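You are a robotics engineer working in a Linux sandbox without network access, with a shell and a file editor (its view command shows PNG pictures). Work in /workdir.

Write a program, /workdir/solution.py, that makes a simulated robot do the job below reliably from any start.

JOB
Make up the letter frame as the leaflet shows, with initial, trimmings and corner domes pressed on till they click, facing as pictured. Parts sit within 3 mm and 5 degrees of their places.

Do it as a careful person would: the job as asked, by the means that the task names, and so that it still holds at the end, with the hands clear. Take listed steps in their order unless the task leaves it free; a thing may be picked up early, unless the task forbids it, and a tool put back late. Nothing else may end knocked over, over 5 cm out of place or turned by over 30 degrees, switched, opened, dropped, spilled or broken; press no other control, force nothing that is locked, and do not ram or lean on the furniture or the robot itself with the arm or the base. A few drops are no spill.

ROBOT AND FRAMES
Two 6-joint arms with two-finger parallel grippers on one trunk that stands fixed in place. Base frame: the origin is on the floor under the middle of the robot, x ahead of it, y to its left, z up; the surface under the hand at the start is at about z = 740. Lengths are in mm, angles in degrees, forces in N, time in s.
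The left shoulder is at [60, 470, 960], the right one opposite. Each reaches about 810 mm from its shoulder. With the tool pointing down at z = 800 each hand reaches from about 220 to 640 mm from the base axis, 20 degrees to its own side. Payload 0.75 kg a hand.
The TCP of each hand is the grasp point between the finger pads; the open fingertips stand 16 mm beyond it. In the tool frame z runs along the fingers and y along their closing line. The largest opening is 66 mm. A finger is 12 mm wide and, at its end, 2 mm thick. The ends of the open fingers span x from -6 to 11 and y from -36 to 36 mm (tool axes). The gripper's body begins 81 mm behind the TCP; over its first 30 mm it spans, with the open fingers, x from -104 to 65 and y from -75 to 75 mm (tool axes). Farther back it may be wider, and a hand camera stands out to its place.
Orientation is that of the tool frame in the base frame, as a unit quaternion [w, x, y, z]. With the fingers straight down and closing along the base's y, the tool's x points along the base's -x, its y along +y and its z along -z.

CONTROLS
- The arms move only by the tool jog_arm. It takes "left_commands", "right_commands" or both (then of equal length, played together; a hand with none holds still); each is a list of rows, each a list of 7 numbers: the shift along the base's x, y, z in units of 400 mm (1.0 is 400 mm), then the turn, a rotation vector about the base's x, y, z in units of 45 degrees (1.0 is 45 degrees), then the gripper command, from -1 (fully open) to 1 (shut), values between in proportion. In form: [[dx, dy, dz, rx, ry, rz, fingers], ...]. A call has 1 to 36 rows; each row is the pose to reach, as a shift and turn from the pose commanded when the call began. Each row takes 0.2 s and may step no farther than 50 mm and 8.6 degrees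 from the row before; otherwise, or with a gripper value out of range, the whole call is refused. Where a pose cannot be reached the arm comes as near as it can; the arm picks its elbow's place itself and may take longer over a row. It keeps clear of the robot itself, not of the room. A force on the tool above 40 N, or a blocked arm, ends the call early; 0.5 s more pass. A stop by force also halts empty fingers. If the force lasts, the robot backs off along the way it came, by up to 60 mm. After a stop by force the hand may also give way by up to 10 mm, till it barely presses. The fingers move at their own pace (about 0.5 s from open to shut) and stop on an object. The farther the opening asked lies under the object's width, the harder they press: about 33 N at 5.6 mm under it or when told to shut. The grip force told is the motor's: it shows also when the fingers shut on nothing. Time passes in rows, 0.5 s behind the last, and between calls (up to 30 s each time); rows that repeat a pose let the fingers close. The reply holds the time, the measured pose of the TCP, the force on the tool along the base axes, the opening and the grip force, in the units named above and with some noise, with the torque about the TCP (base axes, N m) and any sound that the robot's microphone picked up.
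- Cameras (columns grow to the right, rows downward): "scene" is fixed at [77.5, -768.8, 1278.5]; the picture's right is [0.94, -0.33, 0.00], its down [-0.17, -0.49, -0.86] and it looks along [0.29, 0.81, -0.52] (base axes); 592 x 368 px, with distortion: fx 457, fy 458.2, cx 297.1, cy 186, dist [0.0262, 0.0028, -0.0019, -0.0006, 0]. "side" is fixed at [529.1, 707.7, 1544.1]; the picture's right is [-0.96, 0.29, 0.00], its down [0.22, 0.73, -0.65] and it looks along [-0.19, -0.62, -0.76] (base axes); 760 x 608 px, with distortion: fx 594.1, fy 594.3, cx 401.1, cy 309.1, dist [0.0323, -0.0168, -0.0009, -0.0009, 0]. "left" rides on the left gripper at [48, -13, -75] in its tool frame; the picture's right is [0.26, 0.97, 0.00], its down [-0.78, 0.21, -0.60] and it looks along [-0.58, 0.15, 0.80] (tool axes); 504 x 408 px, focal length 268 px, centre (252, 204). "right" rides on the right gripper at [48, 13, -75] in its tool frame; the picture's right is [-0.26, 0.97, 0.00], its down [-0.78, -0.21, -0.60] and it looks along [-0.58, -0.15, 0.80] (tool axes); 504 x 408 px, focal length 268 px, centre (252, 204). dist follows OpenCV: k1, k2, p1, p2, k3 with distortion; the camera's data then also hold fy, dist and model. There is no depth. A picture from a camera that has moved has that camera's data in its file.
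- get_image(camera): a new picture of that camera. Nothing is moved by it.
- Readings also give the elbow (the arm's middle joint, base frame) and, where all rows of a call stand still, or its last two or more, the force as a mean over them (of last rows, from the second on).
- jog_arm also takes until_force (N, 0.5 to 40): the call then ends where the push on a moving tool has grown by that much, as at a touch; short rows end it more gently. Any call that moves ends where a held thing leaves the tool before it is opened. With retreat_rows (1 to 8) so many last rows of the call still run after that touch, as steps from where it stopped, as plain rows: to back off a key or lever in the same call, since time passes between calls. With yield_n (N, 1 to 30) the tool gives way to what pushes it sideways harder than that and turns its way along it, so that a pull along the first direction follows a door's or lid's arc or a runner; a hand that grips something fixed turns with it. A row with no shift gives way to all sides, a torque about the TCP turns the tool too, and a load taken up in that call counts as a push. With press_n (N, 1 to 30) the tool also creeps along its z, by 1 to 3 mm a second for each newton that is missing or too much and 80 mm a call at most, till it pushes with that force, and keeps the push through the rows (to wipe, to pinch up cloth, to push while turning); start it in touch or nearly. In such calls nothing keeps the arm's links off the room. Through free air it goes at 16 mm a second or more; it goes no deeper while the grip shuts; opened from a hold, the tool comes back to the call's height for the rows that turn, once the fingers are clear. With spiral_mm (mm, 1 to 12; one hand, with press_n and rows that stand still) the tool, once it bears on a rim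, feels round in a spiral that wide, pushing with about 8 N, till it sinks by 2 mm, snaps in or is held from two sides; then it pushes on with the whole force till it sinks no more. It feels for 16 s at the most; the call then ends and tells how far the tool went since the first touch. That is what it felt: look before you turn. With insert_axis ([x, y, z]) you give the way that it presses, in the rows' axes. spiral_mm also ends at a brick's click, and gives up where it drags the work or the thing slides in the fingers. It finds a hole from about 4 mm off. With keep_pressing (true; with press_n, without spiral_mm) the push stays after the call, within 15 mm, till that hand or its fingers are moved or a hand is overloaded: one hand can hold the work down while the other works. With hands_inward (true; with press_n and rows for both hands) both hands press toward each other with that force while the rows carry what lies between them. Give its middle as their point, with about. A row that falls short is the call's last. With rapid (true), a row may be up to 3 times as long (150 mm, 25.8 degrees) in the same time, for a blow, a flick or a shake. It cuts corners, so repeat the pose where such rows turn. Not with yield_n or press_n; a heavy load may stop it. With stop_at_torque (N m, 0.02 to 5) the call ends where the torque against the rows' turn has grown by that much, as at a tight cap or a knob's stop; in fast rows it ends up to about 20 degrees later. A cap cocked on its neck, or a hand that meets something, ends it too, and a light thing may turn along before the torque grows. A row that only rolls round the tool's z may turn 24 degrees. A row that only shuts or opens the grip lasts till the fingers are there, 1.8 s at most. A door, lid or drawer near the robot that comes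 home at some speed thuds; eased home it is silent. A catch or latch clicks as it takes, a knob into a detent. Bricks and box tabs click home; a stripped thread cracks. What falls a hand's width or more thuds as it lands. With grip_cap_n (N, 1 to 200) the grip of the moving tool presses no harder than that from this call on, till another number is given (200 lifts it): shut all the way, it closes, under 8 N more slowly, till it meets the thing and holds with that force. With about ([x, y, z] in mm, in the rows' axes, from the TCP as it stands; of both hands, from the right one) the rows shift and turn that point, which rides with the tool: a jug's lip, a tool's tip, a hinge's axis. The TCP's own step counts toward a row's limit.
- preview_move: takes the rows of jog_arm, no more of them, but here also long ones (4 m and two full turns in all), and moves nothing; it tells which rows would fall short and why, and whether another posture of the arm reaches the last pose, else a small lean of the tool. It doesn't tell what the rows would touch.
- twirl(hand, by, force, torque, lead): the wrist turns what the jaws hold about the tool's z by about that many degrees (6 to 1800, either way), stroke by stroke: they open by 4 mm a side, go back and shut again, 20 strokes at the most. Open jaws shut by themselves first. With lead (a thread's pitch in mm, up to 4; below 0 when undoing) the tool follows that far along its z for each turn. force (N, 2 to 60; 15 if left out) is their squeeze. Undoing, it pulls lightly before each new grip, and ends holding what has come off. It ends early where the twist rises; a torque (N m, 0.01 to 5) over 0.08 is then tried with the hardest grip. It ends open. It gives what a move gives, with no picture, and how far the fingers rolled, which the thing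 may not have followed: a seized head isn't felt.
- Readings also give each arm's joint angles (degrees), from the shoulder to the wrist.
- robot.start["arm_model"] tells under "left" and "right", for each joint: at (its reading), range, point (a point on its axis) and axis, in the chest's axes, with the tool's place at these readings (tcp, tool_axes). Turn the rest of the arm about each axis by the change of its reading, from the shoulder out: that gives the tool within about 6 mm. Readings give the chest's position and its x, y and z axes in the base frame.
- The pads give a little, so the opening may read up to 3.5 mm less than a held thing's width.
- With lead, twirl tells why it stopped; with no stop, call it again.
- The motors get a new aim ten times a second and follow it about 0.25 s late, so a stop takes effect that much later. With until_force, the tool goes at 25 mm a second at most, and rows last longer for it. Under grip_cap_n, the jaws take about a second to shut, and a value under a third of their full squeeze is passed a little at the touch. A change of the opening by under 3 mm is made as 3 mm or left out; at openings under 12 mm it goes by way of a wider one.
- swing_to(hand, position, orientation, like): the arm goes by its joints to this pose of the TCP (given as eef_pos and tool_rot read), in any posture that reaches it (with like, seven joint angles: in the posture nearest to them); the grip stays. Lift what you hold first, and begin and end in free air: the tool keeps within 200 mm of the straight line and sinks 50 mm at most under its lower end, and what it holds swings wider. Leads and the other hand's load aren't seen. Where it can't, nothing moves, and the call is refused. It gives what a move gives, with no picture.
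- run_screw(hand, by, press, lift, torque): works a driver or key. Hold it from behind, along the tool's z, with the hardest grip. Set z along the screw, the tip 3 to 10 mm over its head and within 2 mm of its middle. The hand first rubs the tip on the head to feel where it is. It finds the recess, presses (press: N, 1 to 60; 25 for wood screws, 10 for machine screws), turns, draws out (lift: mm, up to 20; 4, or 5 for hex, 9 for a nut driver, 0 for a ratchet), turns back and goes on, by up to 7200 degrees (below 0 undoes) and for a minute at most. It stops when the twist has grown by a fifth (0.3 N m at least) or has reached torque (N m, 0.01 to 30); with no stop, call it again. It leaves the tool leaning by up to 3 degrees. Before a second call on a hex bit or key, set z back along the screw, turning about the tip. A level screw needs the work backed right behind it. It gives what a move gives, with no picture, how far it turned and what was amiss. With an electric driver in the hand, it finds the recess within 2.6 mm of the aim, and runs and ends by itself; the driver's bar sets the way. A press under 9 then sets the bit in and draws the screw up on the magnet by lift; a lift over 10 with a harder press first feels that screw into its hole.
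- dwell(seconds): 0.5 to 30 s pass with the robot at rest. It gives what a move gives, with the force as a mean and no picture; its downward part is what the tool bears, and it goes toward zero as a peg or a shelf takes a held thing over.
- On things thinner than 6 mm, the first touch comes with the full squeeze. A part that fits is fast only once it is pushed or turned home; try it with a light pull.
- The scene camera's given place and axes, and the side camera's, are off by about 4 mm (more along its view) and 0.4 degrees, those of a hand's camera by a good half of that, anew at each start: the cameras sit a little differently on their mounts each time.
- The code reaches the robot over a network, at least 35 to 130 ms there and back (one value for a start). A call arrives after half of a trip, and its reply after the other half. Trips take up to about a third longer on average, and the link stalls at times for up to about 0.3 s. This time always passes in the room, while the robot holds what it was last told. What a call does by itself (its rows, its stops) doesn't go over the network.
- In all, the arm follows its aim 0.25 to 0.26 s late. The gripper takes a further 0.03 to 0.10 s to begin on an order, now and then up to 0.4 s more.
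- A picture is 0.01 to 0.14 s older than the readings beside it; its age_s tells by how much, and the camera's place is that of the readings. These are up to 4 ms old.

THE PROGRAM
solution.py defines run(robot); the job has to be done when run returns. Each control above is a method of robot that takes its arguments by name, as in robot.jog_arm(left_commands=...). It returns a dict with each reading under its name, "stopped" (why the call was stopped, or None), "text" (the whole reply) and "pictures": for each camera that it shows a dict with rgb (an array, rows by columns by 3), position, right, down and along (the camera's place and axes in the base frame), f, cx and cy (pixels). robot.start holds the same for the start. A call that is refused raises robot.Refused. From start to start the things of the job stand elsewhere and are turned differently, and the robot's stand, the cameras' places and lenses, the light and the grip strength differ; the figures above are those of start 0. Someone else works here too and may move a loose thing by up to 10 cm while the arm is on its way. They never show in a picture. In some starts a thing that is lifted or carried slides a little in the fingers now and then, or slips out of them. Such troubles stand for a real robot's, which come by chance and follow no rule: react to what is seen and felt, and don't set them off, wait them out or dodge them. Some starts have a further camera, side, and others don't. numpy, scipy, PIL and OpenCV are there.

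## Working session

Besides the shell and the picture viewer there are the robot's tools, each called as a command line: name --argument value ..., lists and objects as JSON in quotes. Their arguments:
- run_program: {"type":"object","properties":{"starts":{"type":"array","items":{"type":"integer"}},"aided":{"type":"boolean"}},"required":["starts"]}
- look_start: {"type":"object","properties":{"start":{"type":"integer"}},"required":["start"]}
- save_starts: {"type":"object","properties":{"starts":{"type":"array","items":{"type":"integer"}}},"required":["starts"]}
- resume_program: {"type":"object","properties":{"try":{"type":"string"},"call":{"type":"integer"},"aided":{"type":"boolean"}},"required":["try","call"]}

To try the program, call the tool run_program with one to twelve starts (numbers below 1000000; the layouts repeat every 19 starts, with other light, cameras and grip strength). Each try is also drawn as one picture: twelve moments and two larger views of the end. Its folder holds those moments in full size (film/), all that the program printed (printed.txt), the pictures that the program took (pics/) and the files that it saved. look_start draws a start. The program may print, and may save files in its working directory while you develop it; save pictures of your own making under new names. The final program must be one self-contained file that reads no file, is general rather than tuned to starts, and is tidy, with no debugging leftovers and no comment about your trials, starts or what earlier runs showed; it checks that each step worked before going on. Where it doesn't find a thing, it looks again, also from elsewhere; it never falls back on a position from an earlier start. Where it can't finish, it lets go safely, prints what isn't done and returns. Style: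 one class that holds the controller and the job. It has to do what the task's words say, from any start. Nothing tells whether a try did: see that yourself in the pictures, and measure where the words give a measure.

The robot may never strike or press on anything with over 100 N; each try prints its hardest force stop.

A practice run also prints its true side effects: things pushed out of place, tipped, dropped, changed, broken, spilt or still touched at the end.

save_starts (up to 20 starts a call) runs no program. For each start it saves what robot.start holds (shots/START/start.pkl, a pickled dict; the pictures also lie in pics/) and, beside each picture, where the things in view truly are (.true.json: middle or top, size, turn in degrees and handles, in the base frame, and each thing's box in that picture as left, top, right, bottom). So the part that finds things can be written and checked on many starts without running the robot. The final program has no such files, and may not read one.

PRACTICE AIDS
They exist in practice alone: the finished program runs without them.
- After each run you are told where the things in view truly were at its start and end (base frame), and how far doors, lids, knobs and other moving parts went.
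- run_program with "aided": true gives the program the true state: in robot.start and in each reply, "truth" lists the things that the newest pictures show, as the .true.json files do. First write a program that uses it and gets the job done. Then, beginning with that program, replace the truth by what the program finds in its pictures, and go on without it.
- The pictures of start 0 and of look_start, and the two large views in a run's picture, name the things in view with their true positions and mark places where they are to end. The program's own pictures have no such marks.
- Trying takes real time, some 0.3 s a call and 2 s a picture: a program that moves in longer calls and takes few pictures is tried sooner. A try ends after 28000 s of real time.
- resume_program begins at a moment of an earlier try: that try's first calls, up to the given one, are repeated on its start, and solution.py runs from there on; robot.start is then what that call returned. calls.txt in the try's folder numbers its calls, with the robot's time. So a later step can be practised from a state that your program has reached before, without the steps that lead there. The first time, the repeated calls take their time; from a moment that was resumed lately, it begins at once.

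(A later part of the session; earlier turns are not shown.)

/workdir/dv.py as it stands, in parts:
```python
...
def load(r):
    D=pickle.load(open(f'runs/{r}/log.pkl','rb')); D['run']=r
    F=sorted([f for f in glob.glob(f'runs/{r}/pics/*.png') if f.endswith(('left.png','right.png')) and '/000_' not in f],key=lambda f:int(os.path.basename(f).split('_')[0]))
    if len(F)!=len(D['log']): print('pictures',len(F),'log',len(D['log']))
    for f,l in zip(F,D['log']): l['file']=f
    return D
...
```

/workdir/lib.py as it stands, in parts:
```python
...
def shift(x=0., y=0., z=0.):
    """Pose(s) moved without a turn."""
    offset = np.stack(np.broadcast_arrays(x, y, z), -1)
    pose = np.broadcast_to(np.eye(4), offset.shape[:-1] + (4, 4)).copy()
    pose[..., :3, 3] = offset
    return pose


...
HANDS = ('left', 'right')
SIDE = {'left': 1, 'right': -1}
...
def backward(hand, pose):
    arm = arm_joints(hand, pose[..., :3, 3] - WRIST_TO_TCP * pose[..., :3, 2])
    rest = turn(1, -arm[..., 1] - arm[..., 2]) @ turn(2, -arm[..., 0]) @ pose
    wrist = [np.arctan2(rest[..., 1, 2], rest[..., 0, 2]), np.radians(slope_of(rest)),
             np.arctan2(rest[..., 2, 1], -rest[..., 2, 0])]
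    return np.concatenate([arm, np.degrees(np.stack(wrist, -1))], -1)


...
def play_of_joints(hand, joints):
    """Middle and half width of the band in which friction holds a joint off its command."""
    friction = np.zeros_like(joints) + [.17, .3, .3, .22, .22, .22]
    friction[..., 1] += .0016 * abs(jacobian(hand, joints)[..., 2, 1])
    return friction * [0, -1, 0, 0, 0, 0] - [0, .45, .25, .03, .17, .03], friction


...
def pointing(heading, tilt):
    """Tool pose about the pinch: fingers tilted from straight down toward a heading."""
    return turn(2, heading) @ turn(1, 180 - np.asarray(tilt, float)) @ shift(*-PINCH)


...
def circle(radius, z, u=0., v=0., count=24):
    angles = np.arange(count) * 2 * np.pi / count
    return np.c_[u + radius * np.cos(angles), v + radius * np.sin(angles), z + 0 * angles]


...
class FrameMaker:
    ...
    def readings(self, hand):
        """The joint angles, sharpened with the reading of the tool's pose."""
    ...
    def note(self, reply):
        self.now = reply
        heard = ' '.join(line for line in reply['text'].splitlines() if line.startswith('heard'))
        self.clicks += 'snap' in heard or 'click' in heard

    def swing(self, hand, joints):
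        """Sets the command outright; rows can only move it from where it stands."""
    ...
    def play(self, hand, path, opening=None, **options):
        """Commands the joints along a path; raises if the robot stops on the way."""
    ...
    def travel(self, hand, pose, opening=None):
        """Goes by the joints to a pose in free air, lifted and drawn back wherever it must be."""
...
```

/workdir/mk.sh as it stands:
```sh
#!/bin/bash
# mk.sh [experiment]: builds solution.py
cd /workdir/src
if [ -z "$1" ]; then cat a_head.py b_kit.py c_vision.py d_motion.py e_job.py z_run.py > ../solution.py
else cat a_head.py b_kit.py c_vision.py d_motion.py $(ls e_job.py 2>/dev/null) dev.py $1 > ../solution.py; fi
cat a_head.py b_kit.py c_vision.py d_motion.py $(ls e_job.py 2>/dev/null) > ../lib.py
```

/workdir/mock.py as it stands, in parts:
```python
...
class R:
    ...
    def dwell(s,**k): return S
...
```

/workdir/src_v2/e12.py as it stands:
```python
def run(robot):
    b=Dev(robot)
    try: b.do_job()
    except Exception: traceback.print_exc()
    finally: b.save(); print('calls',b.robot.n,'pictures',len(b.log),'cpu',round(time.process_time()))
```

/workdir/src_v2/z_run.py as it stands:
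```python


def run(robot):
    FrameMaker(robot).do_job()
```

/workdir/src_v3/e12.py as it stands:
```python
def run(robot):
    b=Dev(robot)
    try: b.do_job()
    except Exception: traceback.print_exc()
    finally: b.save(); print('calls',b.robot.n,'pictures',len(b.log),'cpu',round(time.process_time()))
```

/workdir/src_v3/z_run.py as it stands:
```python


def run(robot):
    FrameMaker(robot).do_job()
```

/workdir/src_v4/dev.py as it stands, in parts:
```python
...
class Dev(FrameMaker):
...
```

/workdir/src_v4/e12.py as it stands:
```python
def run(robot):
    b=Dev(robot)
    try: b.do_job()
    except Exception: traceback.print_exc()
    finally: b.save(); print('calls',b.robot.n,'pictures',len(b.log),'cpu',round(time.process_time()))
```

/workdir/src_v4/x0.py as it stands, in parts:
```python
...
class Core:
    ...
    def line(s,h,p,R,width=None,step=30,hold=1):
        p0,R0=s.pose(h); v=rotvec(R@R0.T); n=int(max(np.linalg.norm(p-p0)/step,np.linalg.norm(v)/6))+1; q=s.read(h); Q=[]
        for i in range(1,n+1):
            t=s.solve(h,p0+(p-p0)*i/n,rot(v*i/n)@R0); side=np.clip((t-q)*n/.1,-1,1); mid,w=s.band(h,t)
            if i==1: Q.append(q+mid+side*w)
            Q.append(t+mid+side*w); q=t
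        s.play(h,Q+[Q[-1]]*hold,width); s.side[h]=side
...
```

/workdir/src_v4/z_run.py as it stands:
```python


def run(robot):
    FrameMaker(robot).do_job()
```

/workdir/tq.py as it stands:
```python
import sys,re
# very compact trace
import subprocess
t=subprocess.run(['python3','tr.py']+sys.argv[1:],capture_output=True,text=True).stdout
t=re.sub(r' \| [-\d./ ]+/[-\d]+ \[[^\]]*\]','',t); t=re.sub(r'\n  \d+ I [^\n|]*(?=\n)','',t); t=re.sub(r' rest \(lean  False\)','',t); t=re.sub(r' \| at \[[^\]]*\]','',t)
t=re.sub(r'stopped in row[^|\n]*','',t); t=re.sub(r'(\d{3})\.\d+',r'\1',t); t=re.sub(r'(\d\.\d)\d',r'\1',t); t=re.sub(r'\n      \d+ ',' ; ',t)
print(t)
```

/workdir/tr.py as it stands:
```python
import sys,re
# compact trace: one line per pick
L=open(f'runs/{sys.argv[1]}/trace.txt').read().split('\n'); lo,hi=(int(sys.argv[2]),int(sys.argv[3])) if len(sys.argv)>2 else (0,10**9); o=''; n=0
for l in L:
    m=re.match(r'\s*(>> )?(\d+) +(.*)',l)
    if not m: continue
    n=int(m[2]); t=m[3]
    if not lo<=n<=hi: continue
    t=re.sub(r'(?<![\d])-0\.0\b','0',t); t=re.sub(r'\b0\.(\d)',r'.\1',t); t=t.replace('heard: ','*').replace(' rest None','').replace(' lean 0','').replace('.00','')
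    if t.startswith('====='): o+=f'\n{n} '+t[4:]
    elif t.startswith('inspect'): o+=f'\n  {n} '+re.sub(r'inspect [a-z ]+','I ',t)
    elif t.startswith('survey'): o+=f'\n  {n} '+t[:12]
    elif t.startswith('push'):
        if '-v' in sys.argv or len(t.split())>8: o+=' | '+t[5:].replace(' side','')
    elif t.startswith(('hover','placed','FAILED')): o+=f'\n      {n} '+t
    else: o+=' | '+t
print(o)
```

```bash
cd /workdir; ./mk.sh e12.py; python3 st.py '025_*' | cut -c1-200 | head -40; cat t67.py; python3 t67.py | head -30; cat t65.py
```

```text
card 23 picks, 2 to rest: 41@0:Xr 41@0:Xr 41@15:Xr 41@15:Xr 41@10:Xr 44@5:Xr 44@5:Xr 44@10:Xr 44@25:Xr 44@10:Xr 44@15:Xr 44@10:Xr
initial 12 picks, 0 to rest: 41@0:5 42@25:p 43@25:7D 43@30:pu 44@5:pu 45@10:pu 46@25:p 53@35:2p 58@0:pu 68@45:Xa 75@35:2pu
bead 36 picks, 3 to rest: 41@20:2 41@15:2 42@35:2 42@30:2 43@15:3 44@20:2 45@35:7D 46@25:2 58@35:7D 58@30:7D 58@30:3 75@20:2 75@40:pu
large rose 29 picks, 6 to rest: 41@20:Xs 42@40:3uuu 43@20:0D 44@35:2 46@25:Xa 68@45:2 75@50:2
small rose 32 picks, 10 to rest: 44@0:Xr 44@0:Xr 68@35:tuu
medium rose 12 picks, 2 to rest: 
butterfly 25 picks, 10 to rest: 41@0:Xr 41@5:Xr 41@0:Xr 43@35:uuu 44@0:Xr 44@5:Xr 46@20:u 53@35:2u 68@45:Xr 68@55:Xa 75@30:2
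sprig 20 picks, 9 to rest: 44@10:Xs 44@30:p 45@15:0D 68@40:Xs
moulding 64 picks, 11 to rest: 43@20:Xs 44@5:2 53@45:Xa 53@55:Xa 53@25:Xa 53@20:D 53@20:2D 53@20:4D 53@40:5 58@25:Xs 58@25:6 58@25:2 68@40:Xa 68@45:Xa 68@25:4D 68@10:D 68@10:3D 75@35:Xa 75@25:Xr
dome 46 picks, 10 to rest: 41@40:2 42@5:p 43@95:Xa 43@20:p 43@0:p 44@20:5 45@45:6 45@30:3 53@30:D 53@0:p 58@30:p 58@0:p 75@55:pppu
import glob,re,numpy as np
for f in sorted(glob.glob('runs/025_*/trace.txt')):
    N=[];A=[];h=None;hand=None; by={}
    for l in open(f):
        w=l.replace('[',' ').replace(']',' ').split()
        if len(w)<2: continue
        if w[1]=='plan': hand=w[2]
        if w[1]=='hover': h=int(w[0])
        if w[1]=='at' and h: by.setdefault(hand,[]).append((int(w[0])-h-3,float(w[2]),float(w[3])))
        if w[1]=='set': by[hand][-1]=(by[hand][-1][0],by[hand][-1][1]-float(w[2]),by[hand][-1][2]-float(w[3]))
    print(f[14:16],*[f"{k[0]}: n {len(v)} nudges {np.mean(v,0)[0]:.1f} full {np.mean(np.array(v)[:,0]>=12):.2f} mean {np.mean(v,0)[1:].round(1)} sd {np.std(v,0)[1:].round(1)} " for k,v in sorted(by.items())])
41 l: n 14 nudges 5.4 full 0.14 mean [ 0.6 -0.6] sd [1. 1.]  r: n 13 nudges 4.2 full 0.00 mean [ 0.3 -0.1] sd [0.7 0.4] 
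42 l: n 11 nudges 7.2 full 0.36 mean [ 0.3 -0.1] sd [0.9 0.7]  r: n 13 nudges 3.6 full 0.08 mean [0.2 0.4] sd [0.9 0.7] 
43 l: n 3 nudges 6.7 full 0.33 mean [-0.3  0.2] sd [0.2 0.7]  r: n 25 nudges 4.6 full 0.08 mean [0.1 0.2] sd [0.8 0.6] 
44 l: n 10 nudges 6.4 full 0.20 mean [ 0.2 -0.1] sd [1.1 0.5]  r: n 16 nudges 6.9 full 0.31 mean [ 0.6 -0.2] sd [1.  0.8] 
45 l: n 15 nudges 4.5 full 0.07 mean [0.1 0.2] sd [0.4 0.5]  r: n 19 nudges 7.5 full 0.42 mean [ 0.3 -0. ] sd [0.7 0.8] 
46 l: n 7 nudges 5.9 full 0.00 mean [-0.3 -0.6] sd [0.8 0.3]  r: n 14 nudges 4.8 full 0.21 mean [-0.   0.4] sd [0.7 0.6] 
50 r: n 9 nudges 6.0 full 0.22 mean [-0.   0.1] sd [0.6 0.3] 
53 l: n 11 nudges 4.3 full 0.09 mean [ 0.3 -0.3] sd [0.5 0.5]  r: n 22 nudges 4.7 full 0.18 mean [-0.1 -0.1] sd [1.  0.8] 
58 l: n 16 nudges 4.1 full 0.06 mean [0.2 0.3] sd [0.5 0.5]  r: n 26 nudges 6.3 full 0.23 mean [ 0.5 -0. ] sd [0.7 0.8] 
68 l: n 7 nudges 5.4 full 0.14 mean [0.  0.1] sd [0.2 0.5]  r: n 16 nudges 8.9 full 0.56 mean [-0.2 -0.4] sd [2.5 2.1] 
70 l: n 10 nudges 3.0 full 0.00 mean [0.5 0.3] sd [0.6 0.5]  r: n 5 nudges 3.8 full 0.20 mean [-0.   0.5] sd [0.5 0.7] 
75 l: n 19 nudges 2.5 full 0.00 mean [0.2 0.1] sd [0.5 0.5]  r: n 5 nudges 3.6 full 0.20 mean [ 0.1 -0.3] sd [0.4 0.7] 
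from lib import *
import pickle,itertools
O=pickle.load(open('runs/026_start6/lim.pkl','rb'))
for k,g in itertools.groupby(O,lambda o:o[:3]): print(k,' '.join(f"{o[3]}:{o[4]}" for o in g))
print(set(o[5] for o in O))
P=hand_points('left',66)
for k,g in itertools.groupby(O,lambda o:o[:3]):
    o=''
    for hd,t,r,x,z,_ in g:
        if z is None: continue
        W=moved(shift(x,144,z)@turn(1,r)@pointing(hd,t),P); d=np.c_[W[:,0]-170,W[:,2]-830]; D=np.where((d>0).all(1),norm(d,axis=1),d.max(1)); i=D.argmin(); o+=f' {D[i]:.0f}{"FCB"[int(P[i,2]<-41)+int(P[i,2]<-65)]}({d[i,0]:.0f},{d[i,1]:.0f})'
    print(k,o)
```

```bash
cd /workdir; ls runs/025_start68 | head; sed -n 400,415p runs/025_start68/calls.txt | cut -c1-300; python3 t65.py | cut -c1-220 | tail -24; ls runs | tr '\n' ' '
```

```text
calls.txt
film
film.png
log.pkl
pics
printed.txt
solution.py
trace.txt
400 799.8 s jog_arm
401 800.8 s jog_arm
402 801.7 s jog_arm
403 802.7 s jog_arm
404 803.6 s jog_arm
405 804.6 s jog_arm
406 805.5 s jog_arm
407 806.5 s jog_arm
408 807.4 s jog_arm
409 808.5 s jog_arm
410 809.9 s jog_arm
411 812.0 s jog_arm
412 813.1 s dwell
413 813.1 s get_image
414 819.0 s jog_arm
415 826.9 s jog_arm
(-90, 25, 0) 215:832.0 230:804.5 240:762.5 245:762.0 250:760.5 255:None 260:None 270:None 285:None
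(-60, 0, 0) 215:823.5 230:793.5 240:772.5 245:748.0 250:None 255:None 260:None 270:None 285:None
(-45, 20, 0) 215:823.0 230:803.5 240:792.5 245:789.0 250:781.5 255:758.0 260:749.5 270:None 285:None
(0, 0, 0) 215:752.0 230:748.0 240:None 245:None 250:None 255:None 260:None 270:None 285:None
(0, 25, 0) 215:794.0 230:781.5 240:781.5 245:781.5 250:781.5 255:781.5 260:779.5 270:774.5 285:None
(-150, 0, 0) 215:807.5 230:777.5 240:727.5 245:727.5 250:727.5 255:727.5 260:727.5 270:727.0 285:None
(-150, 25, 0) 215:None 230:None 240:None 245:None 250:None 255:None 260:None 270:None 285:None
(-30, -20, 0) 215:None 230:None 240:None 245:None 250:None 255:None 260:None 270:None 285:None
{None, "the arm would meet the robot's body"}
(-81, 0, 0)  9F(7,5) 12F(11,6) 3C(3,-6) 8C(8,-27) 11B(1,11)
(-81, 0, 4)  9F(8,4) 14F(14,-1) 7C(7,-27) 11B(3,11)
(-81, 0, 8)  9F(8,2) 4C(2,4) 6B(5,3)
(-81, 0, -4)  8F(7,4) 14F(14,-1) 7C(-0,7) 3C(3,-5) 8C(8,-6) 11B(-0,11) 5B(5,-7)
(-81, 10, 0)  9F(7,5) 12F(10,7) 2C(2,-0) 7C(7,-9) 8B(-1,8) 4B(4,2)
(-81, -10, 0)  8F(7,4) 13F(12,5) 5C(5,-18) 10C(10,-20) 11B(4,10)
(-90, 0, 0)  8F(8,3) 14F(13,4) 7C(7,-26) 12C(12,-26) 13B(5,12)
(-90, 25, 0)  8F(8,3) 12C(-3,12) 4B(-5,4) 4B(0,4) 5B(5,2)
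(-60, 0, 0)  8F(7,4) 12F(12,1) 2C(2,-4) 7C(7,-28)
(-45, 20, 0)  8F(5,6) 9F(8,4) 4C(-6,4) 0C(-1,0) 4C(4,-7) 4C(4,-12) -3B(-5,-3)
(0, 0, 0)  3B(-6,3) 9B(9,-1)
(0, 25, 0)  1C(-3,1) 3B(-20,3) 3B(-10,3) 3B(-5,3) 3B(-0,3) 6B(5,3) 10B(10,1) 7B(5,5)
(-150, 0, 0)  15F(15,3) 16C(16,2) -0B(-0,-10) 4B(-35,4) 4B(-30,4) 4B(-25,4) 4B(-20,4) 4B(-10,4)
(-150, 25, 0) 
(-30, -20, 0) 
002_start0 003_start0 004_start0 005_start0 006_start0 007_start0 007_start1 008_start0 008_start1 009_start0 010_start0 011_start0 012_start0 013_start104 014_start100 014_start106 014_start107 014_start116 015_start116 016_start116 017_start104 017_start116 018_start19 019_start19 019_start21 020_start33 020_start38 021_start12 021_start33 021_start35 021_start38 022_start20 022_start22 022_start23 022_start24 022_start25 022_start26 022_start27 022_start30 022_start31 022_start32 022_start34 022_start37 023_start39 023_start49 023_start51 023_start56 024_start6 025_start41 025_start42 025_start43 025_start44 025_start45 025_start46 025_start50 025_start53 025_start58 025_start68 025_start70 025_start75 026_start6 
```

```bash
cd /workdir; python3 tq.py 025_start68 | cut -c1-260 | head -120
```

```text
 | left 12 rms .33 [-1.7 -.1 .0 3.5 -.9 1.3 .0 -1.7 3.4 2.4 -.4 .0] [.5 -1.7 -3.1 .0 .1 0] | right 12 rms .24 [.2 -.1 .1 -1.6 -.8 5.1 0 1.0 -1.5 .3 1.3 .0] [.5 -1.1 -.3 -.1 -.2 -.1] | board [590 16.5 748] -90.4
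  141 survey True 
141 = card [.0 18.0] cpu 26
  145 I .80 .85 [432 56.1 740] 5.9 [.4 .1] | askew .83 [432 55.6 750] .23 .68
  153 I .81 .94 [432 55.6 750] 5.8 [.1 -.1] | truth () | plan left 12.5 tilt  rest ([432 55.6 750] 179) | above left .88 [-.2 .8] -.16 | rise .42 | shut 57.7 .39 [.2 .3] .14 ; hover .38 [-.1 .2] -.29 - 57.7 | down .48
  203 I .65 .88 [432 54.4 750] 179 [.4 -1.2] | plan left 8.4 tilt 45 rest (lean 4 False) | above left .83 [.4 -.3] - | rise 1.2 | shut 57.5 .66 [1.8 .7] -.69 ; hover .72 [0 -.1] .18 .01 57.5 | set 0 0 2.9 0 | bedded .81 [.8 1.2 -.2 1.0 1.2 -.1] .44
250 = initial [.0 18.0] cpu 31
  254 I .65 .72 [421 -84.9 740] -45.3 [1.9 1.1] | plan right 8.3 tilt 45 | above right .07 [0 2.3] 4.6
  267 I .55 .68 [404 -36.9 740] -29.3 [-.2 -2.2] | askew .67 [404 -36.4 740] .41 .46
  275 I .35 .82 [405 -36.1 740] -29.3 [1.0 .8] | truth () | plan right 12.2 tilt 45 | above right .66 [.2 1.5] .22 | rise 1.9 | shut 35.9 .74 [1.6 -.2] -.93 ; hover .87 [.0 0] .06 .02 35.9 | *snap | set 0 0 1.2 1 ; placed .71 [-.4 1.3 .0] .14
322 = yellow bead [-30.0 -47.0] cpu 36
  325 I .42 .96 [544 -338 744] -48.6 [.9 0] | plan right 4.7 tilt  rest ([389 -27.0 740] -150) | above right .92 [.2 .5] 1 | rise -1.6 | shut 16.9 .65 [.3 -.4] - ; hover .52 [-.2 .2] .32 - 16.9 | down .51
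  366 I .37 .95 [389 -27.0 740] -149 [.1 .0] | plan left .76 tilt 25 | above left .92 [-.3 -.5] 1 | rise 1.5 | shut 16.9 .54 [.4 .2]  ; hover .48 [.3 -.1] -1.0  16.9 | *snap | set 0 0 .86 2 ; placed .94 [.8 1.0 .0] 1
413 = white bead [.0 -47.0] cpu 39
  418 I .64 .93 [600 -219 744] -146 [.3 .5] | plan right 1.9 tilt 35 | above right .95 [-.3 .1] -2 | rise -.26 | shut 16.9 .57 [1.3 -.2]  ; hover .66 [-.2 .1] -.22  16.9 | *snap | set 0 0 1.0 3 ; placed .94 [-.7 2.0 .0] -1
471 = blue bead [30.0 -47.0] cpu 40
  474 I .51 .92 [482 -282 744] -56.9 [.7 -.6] | plan right 1.2 tilt 30 | above right .89 [.3 .5] -2 | rise -.45 | shut 16.6 .61 [-.3 .0]  ; hover .69 [.0 .1] -2.1  16.6 | *snap | set 0 0 .60 4 ; placed .87 [-.8 1.7 .0] 1
519 = large rose [67.0 43.0] cpu 41
  522 I .55 .88 [602 -277 744] -87.8 [2.6 .1] | plan right 4.1 tilt 45 | above right .56 [-.5 .6] -.59 | rise -.11 | shut 26.8 .62 [-1.1 .5] .21 ; hover .65 [.0 0] -.11 .06 26.8 | set 0 0 7.8 4 ; hover .61 [0 .0] .09 -.30 26.8 | *snap | set -1.7 0 .95 5 ; plac
597 = small rose [50.0 8.0] cpu 42
  600 I .71 .85 [540 -222 744] -57.2 [.2 -2.1] | plan right 2.2 tilt 35 | above right .57 [-.1 .3] -.38 | rise -.19 | shut 21.1 .57 [2.9 -.2] -.43 ; hover .68 [-.1 .0] .04 .90 21.1 | *snap | set 0 0 -1.0 6 | unsure .59 [-.7 .9 .0] -2.7 ; placed .77 [-.6 1.2 .0
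680 = medium rose [74.0 -19.0] cpu 44
  683 I .45 .87 [547 -396 744] -77.5 [1.2 -.4] | plan right 5.0 tilt  rest ([547 -396 744] 149) | above right .65 [0 -.2] -.37 | rise -1.6 | shut 23.4 .74 [1.1 0] .42 ; hover .74 [.0 0] .07 .32 23.4 | down -1.9
  725 I .44 .89 [546 -397 744] 150 [-.5 -1.0] | plan right 1.0 tilt 25 | above right .55 [.8 1.4] -.06 | rise -1.2 | shut 23.4 .68 [-.2 .1] -.22 ; hover .67 [.1 -.1] -.07 .10 23.4 | *snap | set 0 0 .14 7 ; placed .69 [-.3 .9 0] -.36
776 = small rose [-52.0 -4.0] cpu 46
  780 I .71 .85 [667 -391 744] 52.2 [1.6 -1.5] | plan right 5.6 tilt 15 rest ([390 3.0 740] 179) | above right .67 [-.9 .3] .06 | rise -1.6 | shut 21.3 .56 [.4 -.6] .08 ; hover .63 [-.3 .1] .61 .37 21.3 | down .75
  831 I .64 .84 [390 3.3 740] 178 [.7 .4] | plan left 1.2 tilt 30 | above left .57 [-1.1 -.5] .39 | rise 1.4 | shut 21.3 .62 [-.3 .3] -.17 ; hover .66 [.1 -.1] .22 .27 21.3 | *snap | set 0 0 .45 8 ; placed .72 [.8 .8 .0] .39
887 = large rose [-67.0 -43.0] cpu 49
  891 I .42 .88 [485 -340 744] -17.3 [1.3 -.7] | plan right 4.4 tilt  rest ([389 -27.0 740] -90.4) | above right .68 [.7 .8] .06 | rise -1.6 | shut 26.8 .63 [.8 -.3] -.34 ; hover .54 [.2 -.2] -.34 .24 26.8 | down .21
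  935 I .52 .74 [390 -27.3 740] -90.6 [.8 -.2] | plan left .46 tilt 20 | above left .63 [.6 .7] -.62 | rise 1.4 | shut 26.8 .60 [.1 .0] .05 ; hover .63 [.1 0] .01 .23 26.8 | *snap | set 0 0 .32 9 ; placed .73 [-.6 -.6 0] -.10
985 = butterfly [-62.0 40.0] cpu 52
  990 I .33 .68 [665 -333 744] -122 [3.4 .8] | plan right 11.3 tilt 25 rest ([390 3.0 740] -90.4) | above right .56 [-.9 -.6] .45 | rise -1.2 | shut 25.2 .52 [1.3 -.5] 1.4 ; hover .59 [.0 .0] .27 .08 25.2 | down .39
  1049 I .29 .70 [390 2.1 740] -90.8 [.5 -.8] | plan left 6.4 tilt 45 | above left .53 [1.9 1.2] -.31 | rise 1.8 | | STOP the left arm was stopped: 
  1074 I .03 .02 [390 5.4 740] -50.6 [-.2 3.3] | askew .12 [389 3.0 753] 45.4 8
  1082 I .09 [397 10.4 740] -140 [7.6 5.0] | truth ()
  1110 survey True 
  1113 I .33 .40 [450 4.3 740] -73.7 [-1.9 .3] | askew .56 [444 2.1 745] 47.5 .22 | truth () | plan right 109 tilt 55 rest ([390 3.0 740] -.41) ; FAILED no grip brings the butterfly to its place
1121 = leaf sprig [59.0 -50.0] cpu 73
  1125 I .55 .71 [660 -216 744] -37.6 [.4 3.3] | plan right 17.3 tilt 40 | above right .74 [-.1 -.5] -.22 | rise -.34 | shut 33.3 .71 [-1.0 -.8] - | | STOP the right arm was stopped: 
  1167 I .11 .27 [559 -71.9 748] 47.9 [4.8 -16.4] | askew .33 [551 -68.5 759] 114 -5.2
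  1175 I .09 .40 [553 -74.3 748] 42.2 [-6.1 -2.4] | truth (([559 -74.0 764] 96 105))
  1201 survey False
  1205 I .14 .30 [554 -72.6 748] 46.7 [.8 1.6] | askew .35 [548 -72.8 751] 64.3 -14.0
  1212 I .12 .33 [553 -46.6 748] -16.2 [-1.2 26.0] | truth (([559 -74.0 764] 96 105))
  1238 survey False
  1241 I .12 .37 [562 -83.0 748] 92.7 [2.0 -.6] | askew .40 [560 -73.8 750] 51.9 -3.2
  1248 I .17 .29 [548 -61.9 748] -9.2 [-13.5 21.1] | truth (([559 -74.0 764] 96 105))
  1274 survey False
  1278 I .12 .35 [561 -69.0 748] 58.8 [-.6 14.0] | askew .32 [561 -70.3 751] 11.2 2.4
  1285 I .15 .32 [549 -51.5 748] -25.2 [-12.4 17.5] | truth (([559 -74.0 764] 96 105))
  1311 survey False
  1315 I .09 .35 [569 -69.1 748] -160 [1.4 1.8] | askew .35 [565 -59.0 758] 72.9 -1.1
  1322 I .19 .26 [549 -68.1 748] 26.6 [-19.9 1.0] | truth (([559 -74.0 764] 96 105))
  1348 survey False
  1354 I .12 .28 [547 -72.2 748] 9.1 [-10.6 -.2] | askew .32 [543 -66.9 758] 54.8 -4.0
  1361 I .06 .31 [550 -69.7 748] -86.5 [3.1 2.5] | truth (([559 -74.0 764] 96 105))
  1388 survey False ; FAILED the leaf sprig would not go on
1388 = long moulding [.0 79.0] cpu 137
  1393 I .77 .79 [594 170 740] 173 [6.5 -3.5] | plan left 47.3 tilt 35 rest (lean 24 True) | above left .50 [-.7 2.5] -.14 | rise .65 | shut 21.3 .65 [-.1 -.5] .14 ; hover .61 [0 -.1] .09 .21 21.3 | felt .56 ; hover .62 [.2 1.5] -.94 -.17 21.3 | set 0 0 14.3 9
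1452 = long moulding [.0 -79.0] cpu 141
  1456 I .77 .79 [555 310 740] 174 [5.0 -3.7] | plan left 1.8 tilt 20 | above left .55 [-2.4 1.6] - | rise -.11 | shut 20.8 .44 [.8 0] .01 ; hover .51 [-.6 .1] .93 .44 20.8 | set 0 0 .42 9 | bedded .78 [-.7 -2.1 -3.9 -.7 -1.4 -1.8] .79
1503 = short moulding [-104 .0] cpu 143
  1508 I .76 .77 [480 232 740] -1.0 [.6 -1.7] | plan left 1.0 tilt 15 | above left .53 [-1.2 1.4] .01 | rise .66 | shut 20.8 .50 [.9 -.1] .53 ; hover .44 [-.1 .2] .13 .13 20.8 | set 0 0 .79 9 | bedded .66 [1.2 -2.4 .5 1.2 -2.0 1.5] 1.2
1546 = short moulding [104 .0] cpu 145
  1550 I .80 .79 [581 389 740] 174 [1.5 -.9] | plan left 6.0 tilt 5 rest ([390 3.0 740] 119) | above left .49 [-3.0 1.3] -.05 | rise -1.3 | shut 20.8 .61 [1.0 .0] .10 ; hover .41 [-.2 .2] -.02 .04 20.8 | down .93
  1601 I .81 .72 [391 1.6 740] 119 [1.5 -1.4] | plan right 1.9 tilt 20 | above right .64 [-.9 -.9] .30 | rise .67 | shut 20.8 .62 [.4 .5] .56 ; hover .63 [-.1 .1] .05 -.25 20.8 | set 0 0 7.5 9 ; hover .60 [.4 10.1] -10.0 -.45 20.8 | | STOP the right arm was st
  1677 I .84 .80 [573 -133 740] -.53 [1.9 -.1] | askew .62 [571 -133 739] .36 -1.3
  1684 I .78 .66 [574 -128 740] -.61 [1.5 4.6] | truth (([662 12.0 758] -93 2) ([588 120 755] -3 2) ([504 20.0 758] -93 2) ([572 -130 746] 180 180)) | plan right 2.8 tilt 40 | above right .50 [-11.9 -.1] .11
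  1714 survey False
  1718 I .84 .80 [573 -133 740] -.47 [5.0 .8] | askew .62 [571 -133 739] .45 -1.2
  1725 I .77 .66 [574 -128 740] -.57 [1.5 5.1] | truth (([662 12.0 758] -93 2) ([588 120 755] -3 2) ([504 20.0 758] -93 2) ([572 -130 746] 180 180)) | plan right 6.3 tilt 45 | above right .49 [-13.1 -.3] -.06
  1732 I .84 .80 [573 -133 740] -.52 [.6 .0] | askew .60 [571 -133 739] .38 -1.2
  1739 I .78 .65 [574 -128 740] -.48 [.6 5.0] | truth (([662 12.0 758] -93 2) ([588 120 755] -3 2) ([504 20.0 758] -93 2) ([572 -130 746] 180 180)) | plan right 6.9 tilt 25 rest (lean 4 False) | above right .57 [5.5 -.5] .02 | rise -.13 | shut 20.8 .60 [-1.4 -
  1873 I .75 .76 [392 -3.1 740] 104 [2.4 -6.0] | askew .45 [392 -2.5 738] 2.9 -4.6
  1881 I .71 .56 [394 -1.7 740] 103 [1.6 1.4] | truth (([663 15.0 758] -92 2) ([589 121 755] -2 2) ([505 21.0 758] -92 2)) | plan right 3.0 tilt 10 | above right .58 [-1.2 2.5] .22 | rise .26 | shut 20.8 .69 [-.6 -.2] -.11 ; hover .76 [.3 -2.3] -2.5 .15 20.8 |
  1949 I .74 .76 [394 -4.4 740] 104 [2.2 -1.3] | askew .44 [395 -3.9 738] 3.5 -4.9
  1957 I .71 .56 [396 -3.2 740] 103 [1.9 1.2] | truth (([664 15.0 758] -92 2) ([589 122 755] -2 2) ([506 21.0 758] -92 2)) | plan right 4.4 tilt 10 | above right .54 [.5 -1.3] .05 | rise .53 | shut 20.8 .65 [-.3 -.4] -.30 ; hover .68 [0 .0] .02 -.01 20.8 | set
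```

```bash
cd /workdir; cat > src/e17.py <<'EOF'
def run(robot):
    b=Dev(robot); R=[]
    try:
        for hand in HANDS:
            pose = shift(290, 400 * SIDE[hand], 940) @ pointing(-10 * SIDE[hand], 0); b.swing(hand, backward(hand, pose))
        for hand in HANDS:
            for x,tilt in ((560,35),(420,0)):
                b.travel(hand,shift(x,40*SIDE[hand],860)@pointing(-40*SIDE[hand],tilt))
                base=b.aim[hand].copy()
                for k,a in enumerate(np.r_[1,np.arange(1,-.5,-.1),np.arange(-.4,1.01,.1)]):
                    b.play(hand,[base+a*np.array([.7,1.4,1,0,0,0])]*2); R.append((hand,x,'ramp',b.aim[hand].copy(),b.readings(hand)))
                for k,a in enumerate([-.5,.7,-.3,.9,-.6,.5]):
                    b.play(hand,[base+a*np.array([.7,1.4,1,0,0,0])]*2); R.append((hand,x,'jump',b.aim[hand].copy(),b.readings(hand)))
                    b.note(b.robot.dwell(seconds=.5)); R.append((hand,x,'wait',b.aim[hand].copy(),b.readings(hand)))
    except Exception: traceback.print_exc()
    pickle.dump(R,open('fr.pkl','wb'))
EOF
./mk.sh e17.py
```

```text
(no output)
```

run_program --starts '[68,75,45]' --aided true

```text
start 68: the program ran to its end; ended at 193 s after 179 calls; force stops 0; side effects: none; picture: runs/027_start68/film.png
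truly, at the start (base frame, mm): long moulding middle [591.0, 177.0, 746.0], turned -6.0 degrees; short moulding middle [477.0, 236.0, 746.0], turned -1.0 degrees; long moulding middle [551.0, 315.0, 746.0], turned -5.0 degrees; short moulding middle [576.0, 395.0, 746.0], turned -5.0 degrees; mount card middle [430.0, 58.0, 752.0], turned 6.0 degrees; dotted initial middle [420.0, -83.0, 746.0], turned -45.0 degrees; corner dome middle [479.0, -221.0, 751.0], turned -87.0 degrees; corner dome middle [487.0, -395.0, 751.0], turned -87.0 degrees; corner dome middle [542.0, -276.0, 751.0], turned -87.0 degrees; corner dome middle [604.0, -332.0, 751.0], turned -87.0 degrees; large rose middle [602.0, -274.0, 755.0], turned -87.0 degrees; large rose middle [484.0, -337.0, 755.0], turned -17.0 degrees; small rose middle [539.0, -218.0, 753.0], turned -57.0 degrees; small rose middle [667.0, -387.0, 753.0], turned 53.0 degrees; medium rose middle [547.0, -392.0, 754.0], turned -77.0 degrees; leaf sprig middle [667.0, -219.0, 753.0], turned -37.0 degrees
truly, at the end (base frame, mm): long moulding middle [591.0, 177.0, 746.0], turned -6.0 degrees; short moulding middle [477.0, 236.0, 746.0], turned -1.0 degrees; long moulding middle [551.0, 315.0, 746.0], turned -5.0 degrees; short moulding middle [576.0, 395.0, 746.0], turned -5.0 degrees; mount card middle [430.0, 58.0, 752.0], turned 6.0 degrees; dotted initial middle [420.0, -83.0, 746.0], turned -45.0 degrees; corner dome middle [479.0, -221.0, 751.0], turned -87.0 degrees; corner dome middle [487.0, -395.0, 751.0], turned -87.0 degrees; corner dome middle [542.0, -276.0, 751.0], turned -87.0 degrees; corner dome middle [604.0, -332.0, 751.0], turned -87.0 degrees; large rose middle [602.0, -274.0, 755.0], turned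 -87.0 degrees; large rose middle [484.0, -337.0, 755.0], turned -17.0 degrees; small rose middle [539.0, -218.0, 753.0], turned -57.0 degrees; small rose middle [667.0, -387.0, 753.0], turned 53.0 degrees; medium rose middle [547.0, -392.0, 754.0], turned -77.0 degrees; leaf sprig middle [667.0, -219.0, 753.0], turned -37.0 degrees

start 75: the program ran to its end; ended at 210 s after 179 calls; force stops 0; side effects: none; picture: runs/027_start75/film.png
truly, at the start (base frame, mm): long moulding middle [490.0, 225.0, 746.0], turned 3.0 degrees; short moulding middle [458.0, 312.0, 746.0], turned -4.0 degrees; long moulding middle [471.0, 489.0, 746.0], turned 179.0 degrees; short moulding middle [534.0, 363.0, 746.0], turned 0.0 degrees; mount card middle [428.0, 123.0, 752.0], turned 6.0 degrees; dotted initial middle [431.0, 5.0, 746.0], turned 153.0 degrees; corner dome middle [412.0, -173.0, 751.0], turned -87.0 degrees; corner dome middle [422.0, -347.0, 751.0], turned -87.0 degrees; corner dome middle [475.0, -228.0, 751.0], turned -87.0 degrees; corner dome middle [539.0, -282.0, 751.0], turned -87.0 degrees; large rose middle [535.0, -224.0, 755.0], turned -87.0 degrees; large rose middle [419.0, -289.0, 755.0], turned -17.0 degrees; small rose middle [472.0, -170.0, 753.0], turned -57.0 degrees; small rose middle [602.0, -336.0, 753.0], turned 53.0 degrees; medium rose middle [482.0, -343.0, 754.0], turned -77.0 degrees; leaf sprig middle [600.0, -169.0, 753.0], turned -37.0 degrees
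truly, at the end (base frame, mm): long moulding middle [490.0, 225.0, 746.0], turned 3.0 degrees; short moulding middle [458.0, 312.0, 746.0], turned -4.0 degrees; long moulding middle [471.0, 489.0, 746.0], turned 179.0 degrees; short moulding middle [534.0, 363.0, 746.0], turned 0.0 degrees; mount card middle [428.0, 123.0, 752.0], turned 6.0 degrees; dotted initial middle [431.0, 5.0, 746.0], turned 153.0 degrees; corner dome middle [412.0, -173.0, 751.0], turned -87.0 degrees; corner dome middle [422.0, -347.0, 751.0], turned -87.0 degrees; corner dome middle [475.0, -228.0, 751.0], turned -87.0 degrees; corner dome middle [539.0, -282.0, 751.0], turned -87.0 degrees; large rose middle [535.0, -224.0, 755.0], turned -87.0 degrees; large rose middle [419.0, -289.0, 755.0], turned -17.0 degrees; small rose middle [472.0, -170.0, 753.0], turned -57.0 degrees; small rose middle [602.0, -336.0, 753.0], turned 53.0 degrees; medium rose middle [482.0, -343.0, 754.0], turned -77.0 degrees; leaf sprig middle [600.0, -169.0, 753.0], turned -37.0 degrees

start 45: the program ran to its end; ended at 205 s after 179 calls; force stops 0; side effects: none; picture: runs/027_start45/film.png
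truly, at the start (base frame, mm): long moulding middle [487.0, 263.0, 746.0], turned -3.0 degrees; short moulding middle [443.0, 308.0, 746.0], turned 1.0 degrees; long moulding middle [427.0, 371.0, 746.0], turned -12.0 degrees; short moulding middle [411.0, 447.0, 746.0], turned 9.0 degrees; mount card middle [311.0, 135.0, 752.0], turned -20.0 degrees; dotted initial middle [320.0, 5.0, 746.0], turned 151.0 degrees; corner dome middle [377.0, -172.0, 751.0], turned -96.0 degrees; corner dome middle [357.0, -345.0, 751.0], turned -96.0 degrees; corner dome middle [430.0, -236.0, 751.0], turned -96.0 degrees; corner dome middle [483.0, -301.0, 751.0], turned -96.0 degrees; large rose middle [489.0, -243.0, 755.0], turned -96.0 degrees; large rose middle [364.0, -287.0, 755.0], turned -26.0 degrees; small rose middle [436.0, -179.0, 753.0], turned -66.0 degrees; small rose middle [536.0, -365.0, 753.0], turned 44.0 degrees; medium rose middle [417.0, -352.0, 754.0], turned -86.0 degrees; leaf sprig middle [562.0, -199.0, 753.0], turned -46.0 degrees
truly, at the end (base frame, mm): long moulding middle [487.0, 263.0, 746.0], turned -3.0 degrees; short moulding middle [443.0, 308.0, 746.0], turned 1.0 degrees; long moulding middle [427.0, 371.0, 746.0], turned -12.0 degrees; short moulding middle [411.0, 447.0, 746.0], turned 9.0 degrees; mount card middle [311.0, 135.0, 752.0], turned -20.0 degrees; dotted initial middle [320.0, 5.0, 746.0], turned 151.0 degrees; corner dome middle [377.0, -172.0, 751.0], turned -96.0 degrees; corner dome middle [357.0, -345.0, 751.0], turned -96.0 degrees; corner dome middle [430.0, -236.0, 751.0], turned -96.0 degrees; corner dome middle [483.0, -301.0, 751.0], turned -96.0 degrees; large rose middle [489.0, -243.0, 755.0], turned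 -96.0 degrees; large rose middle [364.0, -287.0, 755.0], turned -26.0 degrees; small rose middle [436.0, -179.0, 753.0], turned -66.0 degrees; small rose middle [536.0, -365.0, 753.0], turned 44.0 degrees; medium rose middle [417.0, -352.0, 754.0], turned -86.0 degrees; leaf sprig middle [562.0, -199.0, 753.0], turned -46.0 degrees
```

```bash
cd /workdir; cat > t69.py <<'EOF'
from lib import *
import pickle,matplotlib
matplotlib.use('Agg'); import matplotlib.pyplot as plt
fig,ax=plt.subplots(6,6,figsize=(18,13))
for i,s in enumerate((68,75,45)):
    R=pickle.load(open(f'runs/027_start{s}/fr.pkl','rb'))
    for j,h in enumerate(HANDS):
        for k,x in enumerate((560,420)):
            S=[r for r in R if r[0]==h and r[1]==x]
            A=np.array([r[3] for r in S]);Q=np.array([r[4] for r in S]);m,w=play_of_joints(h,A)
            for n in range(3):
                a=ax[2*i+j,3*k+n]; L=(A-Q-m)[:,n]; a.plot(L,'.-'); a.plot(w[:,n],'k:');a.plot(-w[:,n],'k:'); a.set_title(f'{s} {h} x{x} j{n}',fontsize=8)
plt.tight_layout();plt.savefig('v.png',dpi=75)
EOF
python3 t69.py || python3 -c "import matplotlib"
```

```text
Traceback (most recent call last):
  File "/workdir/t69.py", line 2, in <module>
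    import pickle,matplotlib
ModuleNotFoundError: No module named 'matplotlib'
Traceback (most recent call last):
  File "<string>", line 1, in <module>
    import matplotlib
ModuleNotFoundError: No module named 'matplotlib'
```

```bash
cd /workdir; cat > t69.py <<'EOF'
from lib import *
import pickle
im=np.full((6*150,6*250,3),255,np.uint8)
for i,s in enumerate((68,75,45)):
    R=pickle.load(open(f'runs/027_start{s}/fr.pkl','rb'))
    for j,h in enumerate(HANDS):
        for k,x in enumerate((560,420)):
            S=[r for r in R if r[0]==h and r[1]==x]
            A=np.array([r[3] for r in S]);Q=np.array([r[4] for r in S]);m,w=play_of_joints(h,A)
            for n in range(3):
                L=(A-Q-m)[:,n]; sc=50/w[0,n]*.8; o=np.array([(3*k+n)*250+10,(2*i+j)*150+80])
                for sg in (-1,0,1): cv2.line(im,o+[0,int(sg*w[0,n]*sc)],o+[225,int(sg*w[0,n]*sc)],(190,190,190))
                P=np.int32(o+np.c_[5*np.arange(len(L)),-L*sc]); cv2.polylines(im,[P],False,(200,0,0)); [cv2.circle(im,p,2,(0,0,200),-1) for p in P]
                cv2.putText(im,f'{s} {h[0]} {x} j{n} w{w[0,n]:.2f}',o+[0,-65],0,.4,(0,0,0))
cv2.imwrite('v.png',im)
EOF
python3 t69.py
```

```text
(no output)
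```

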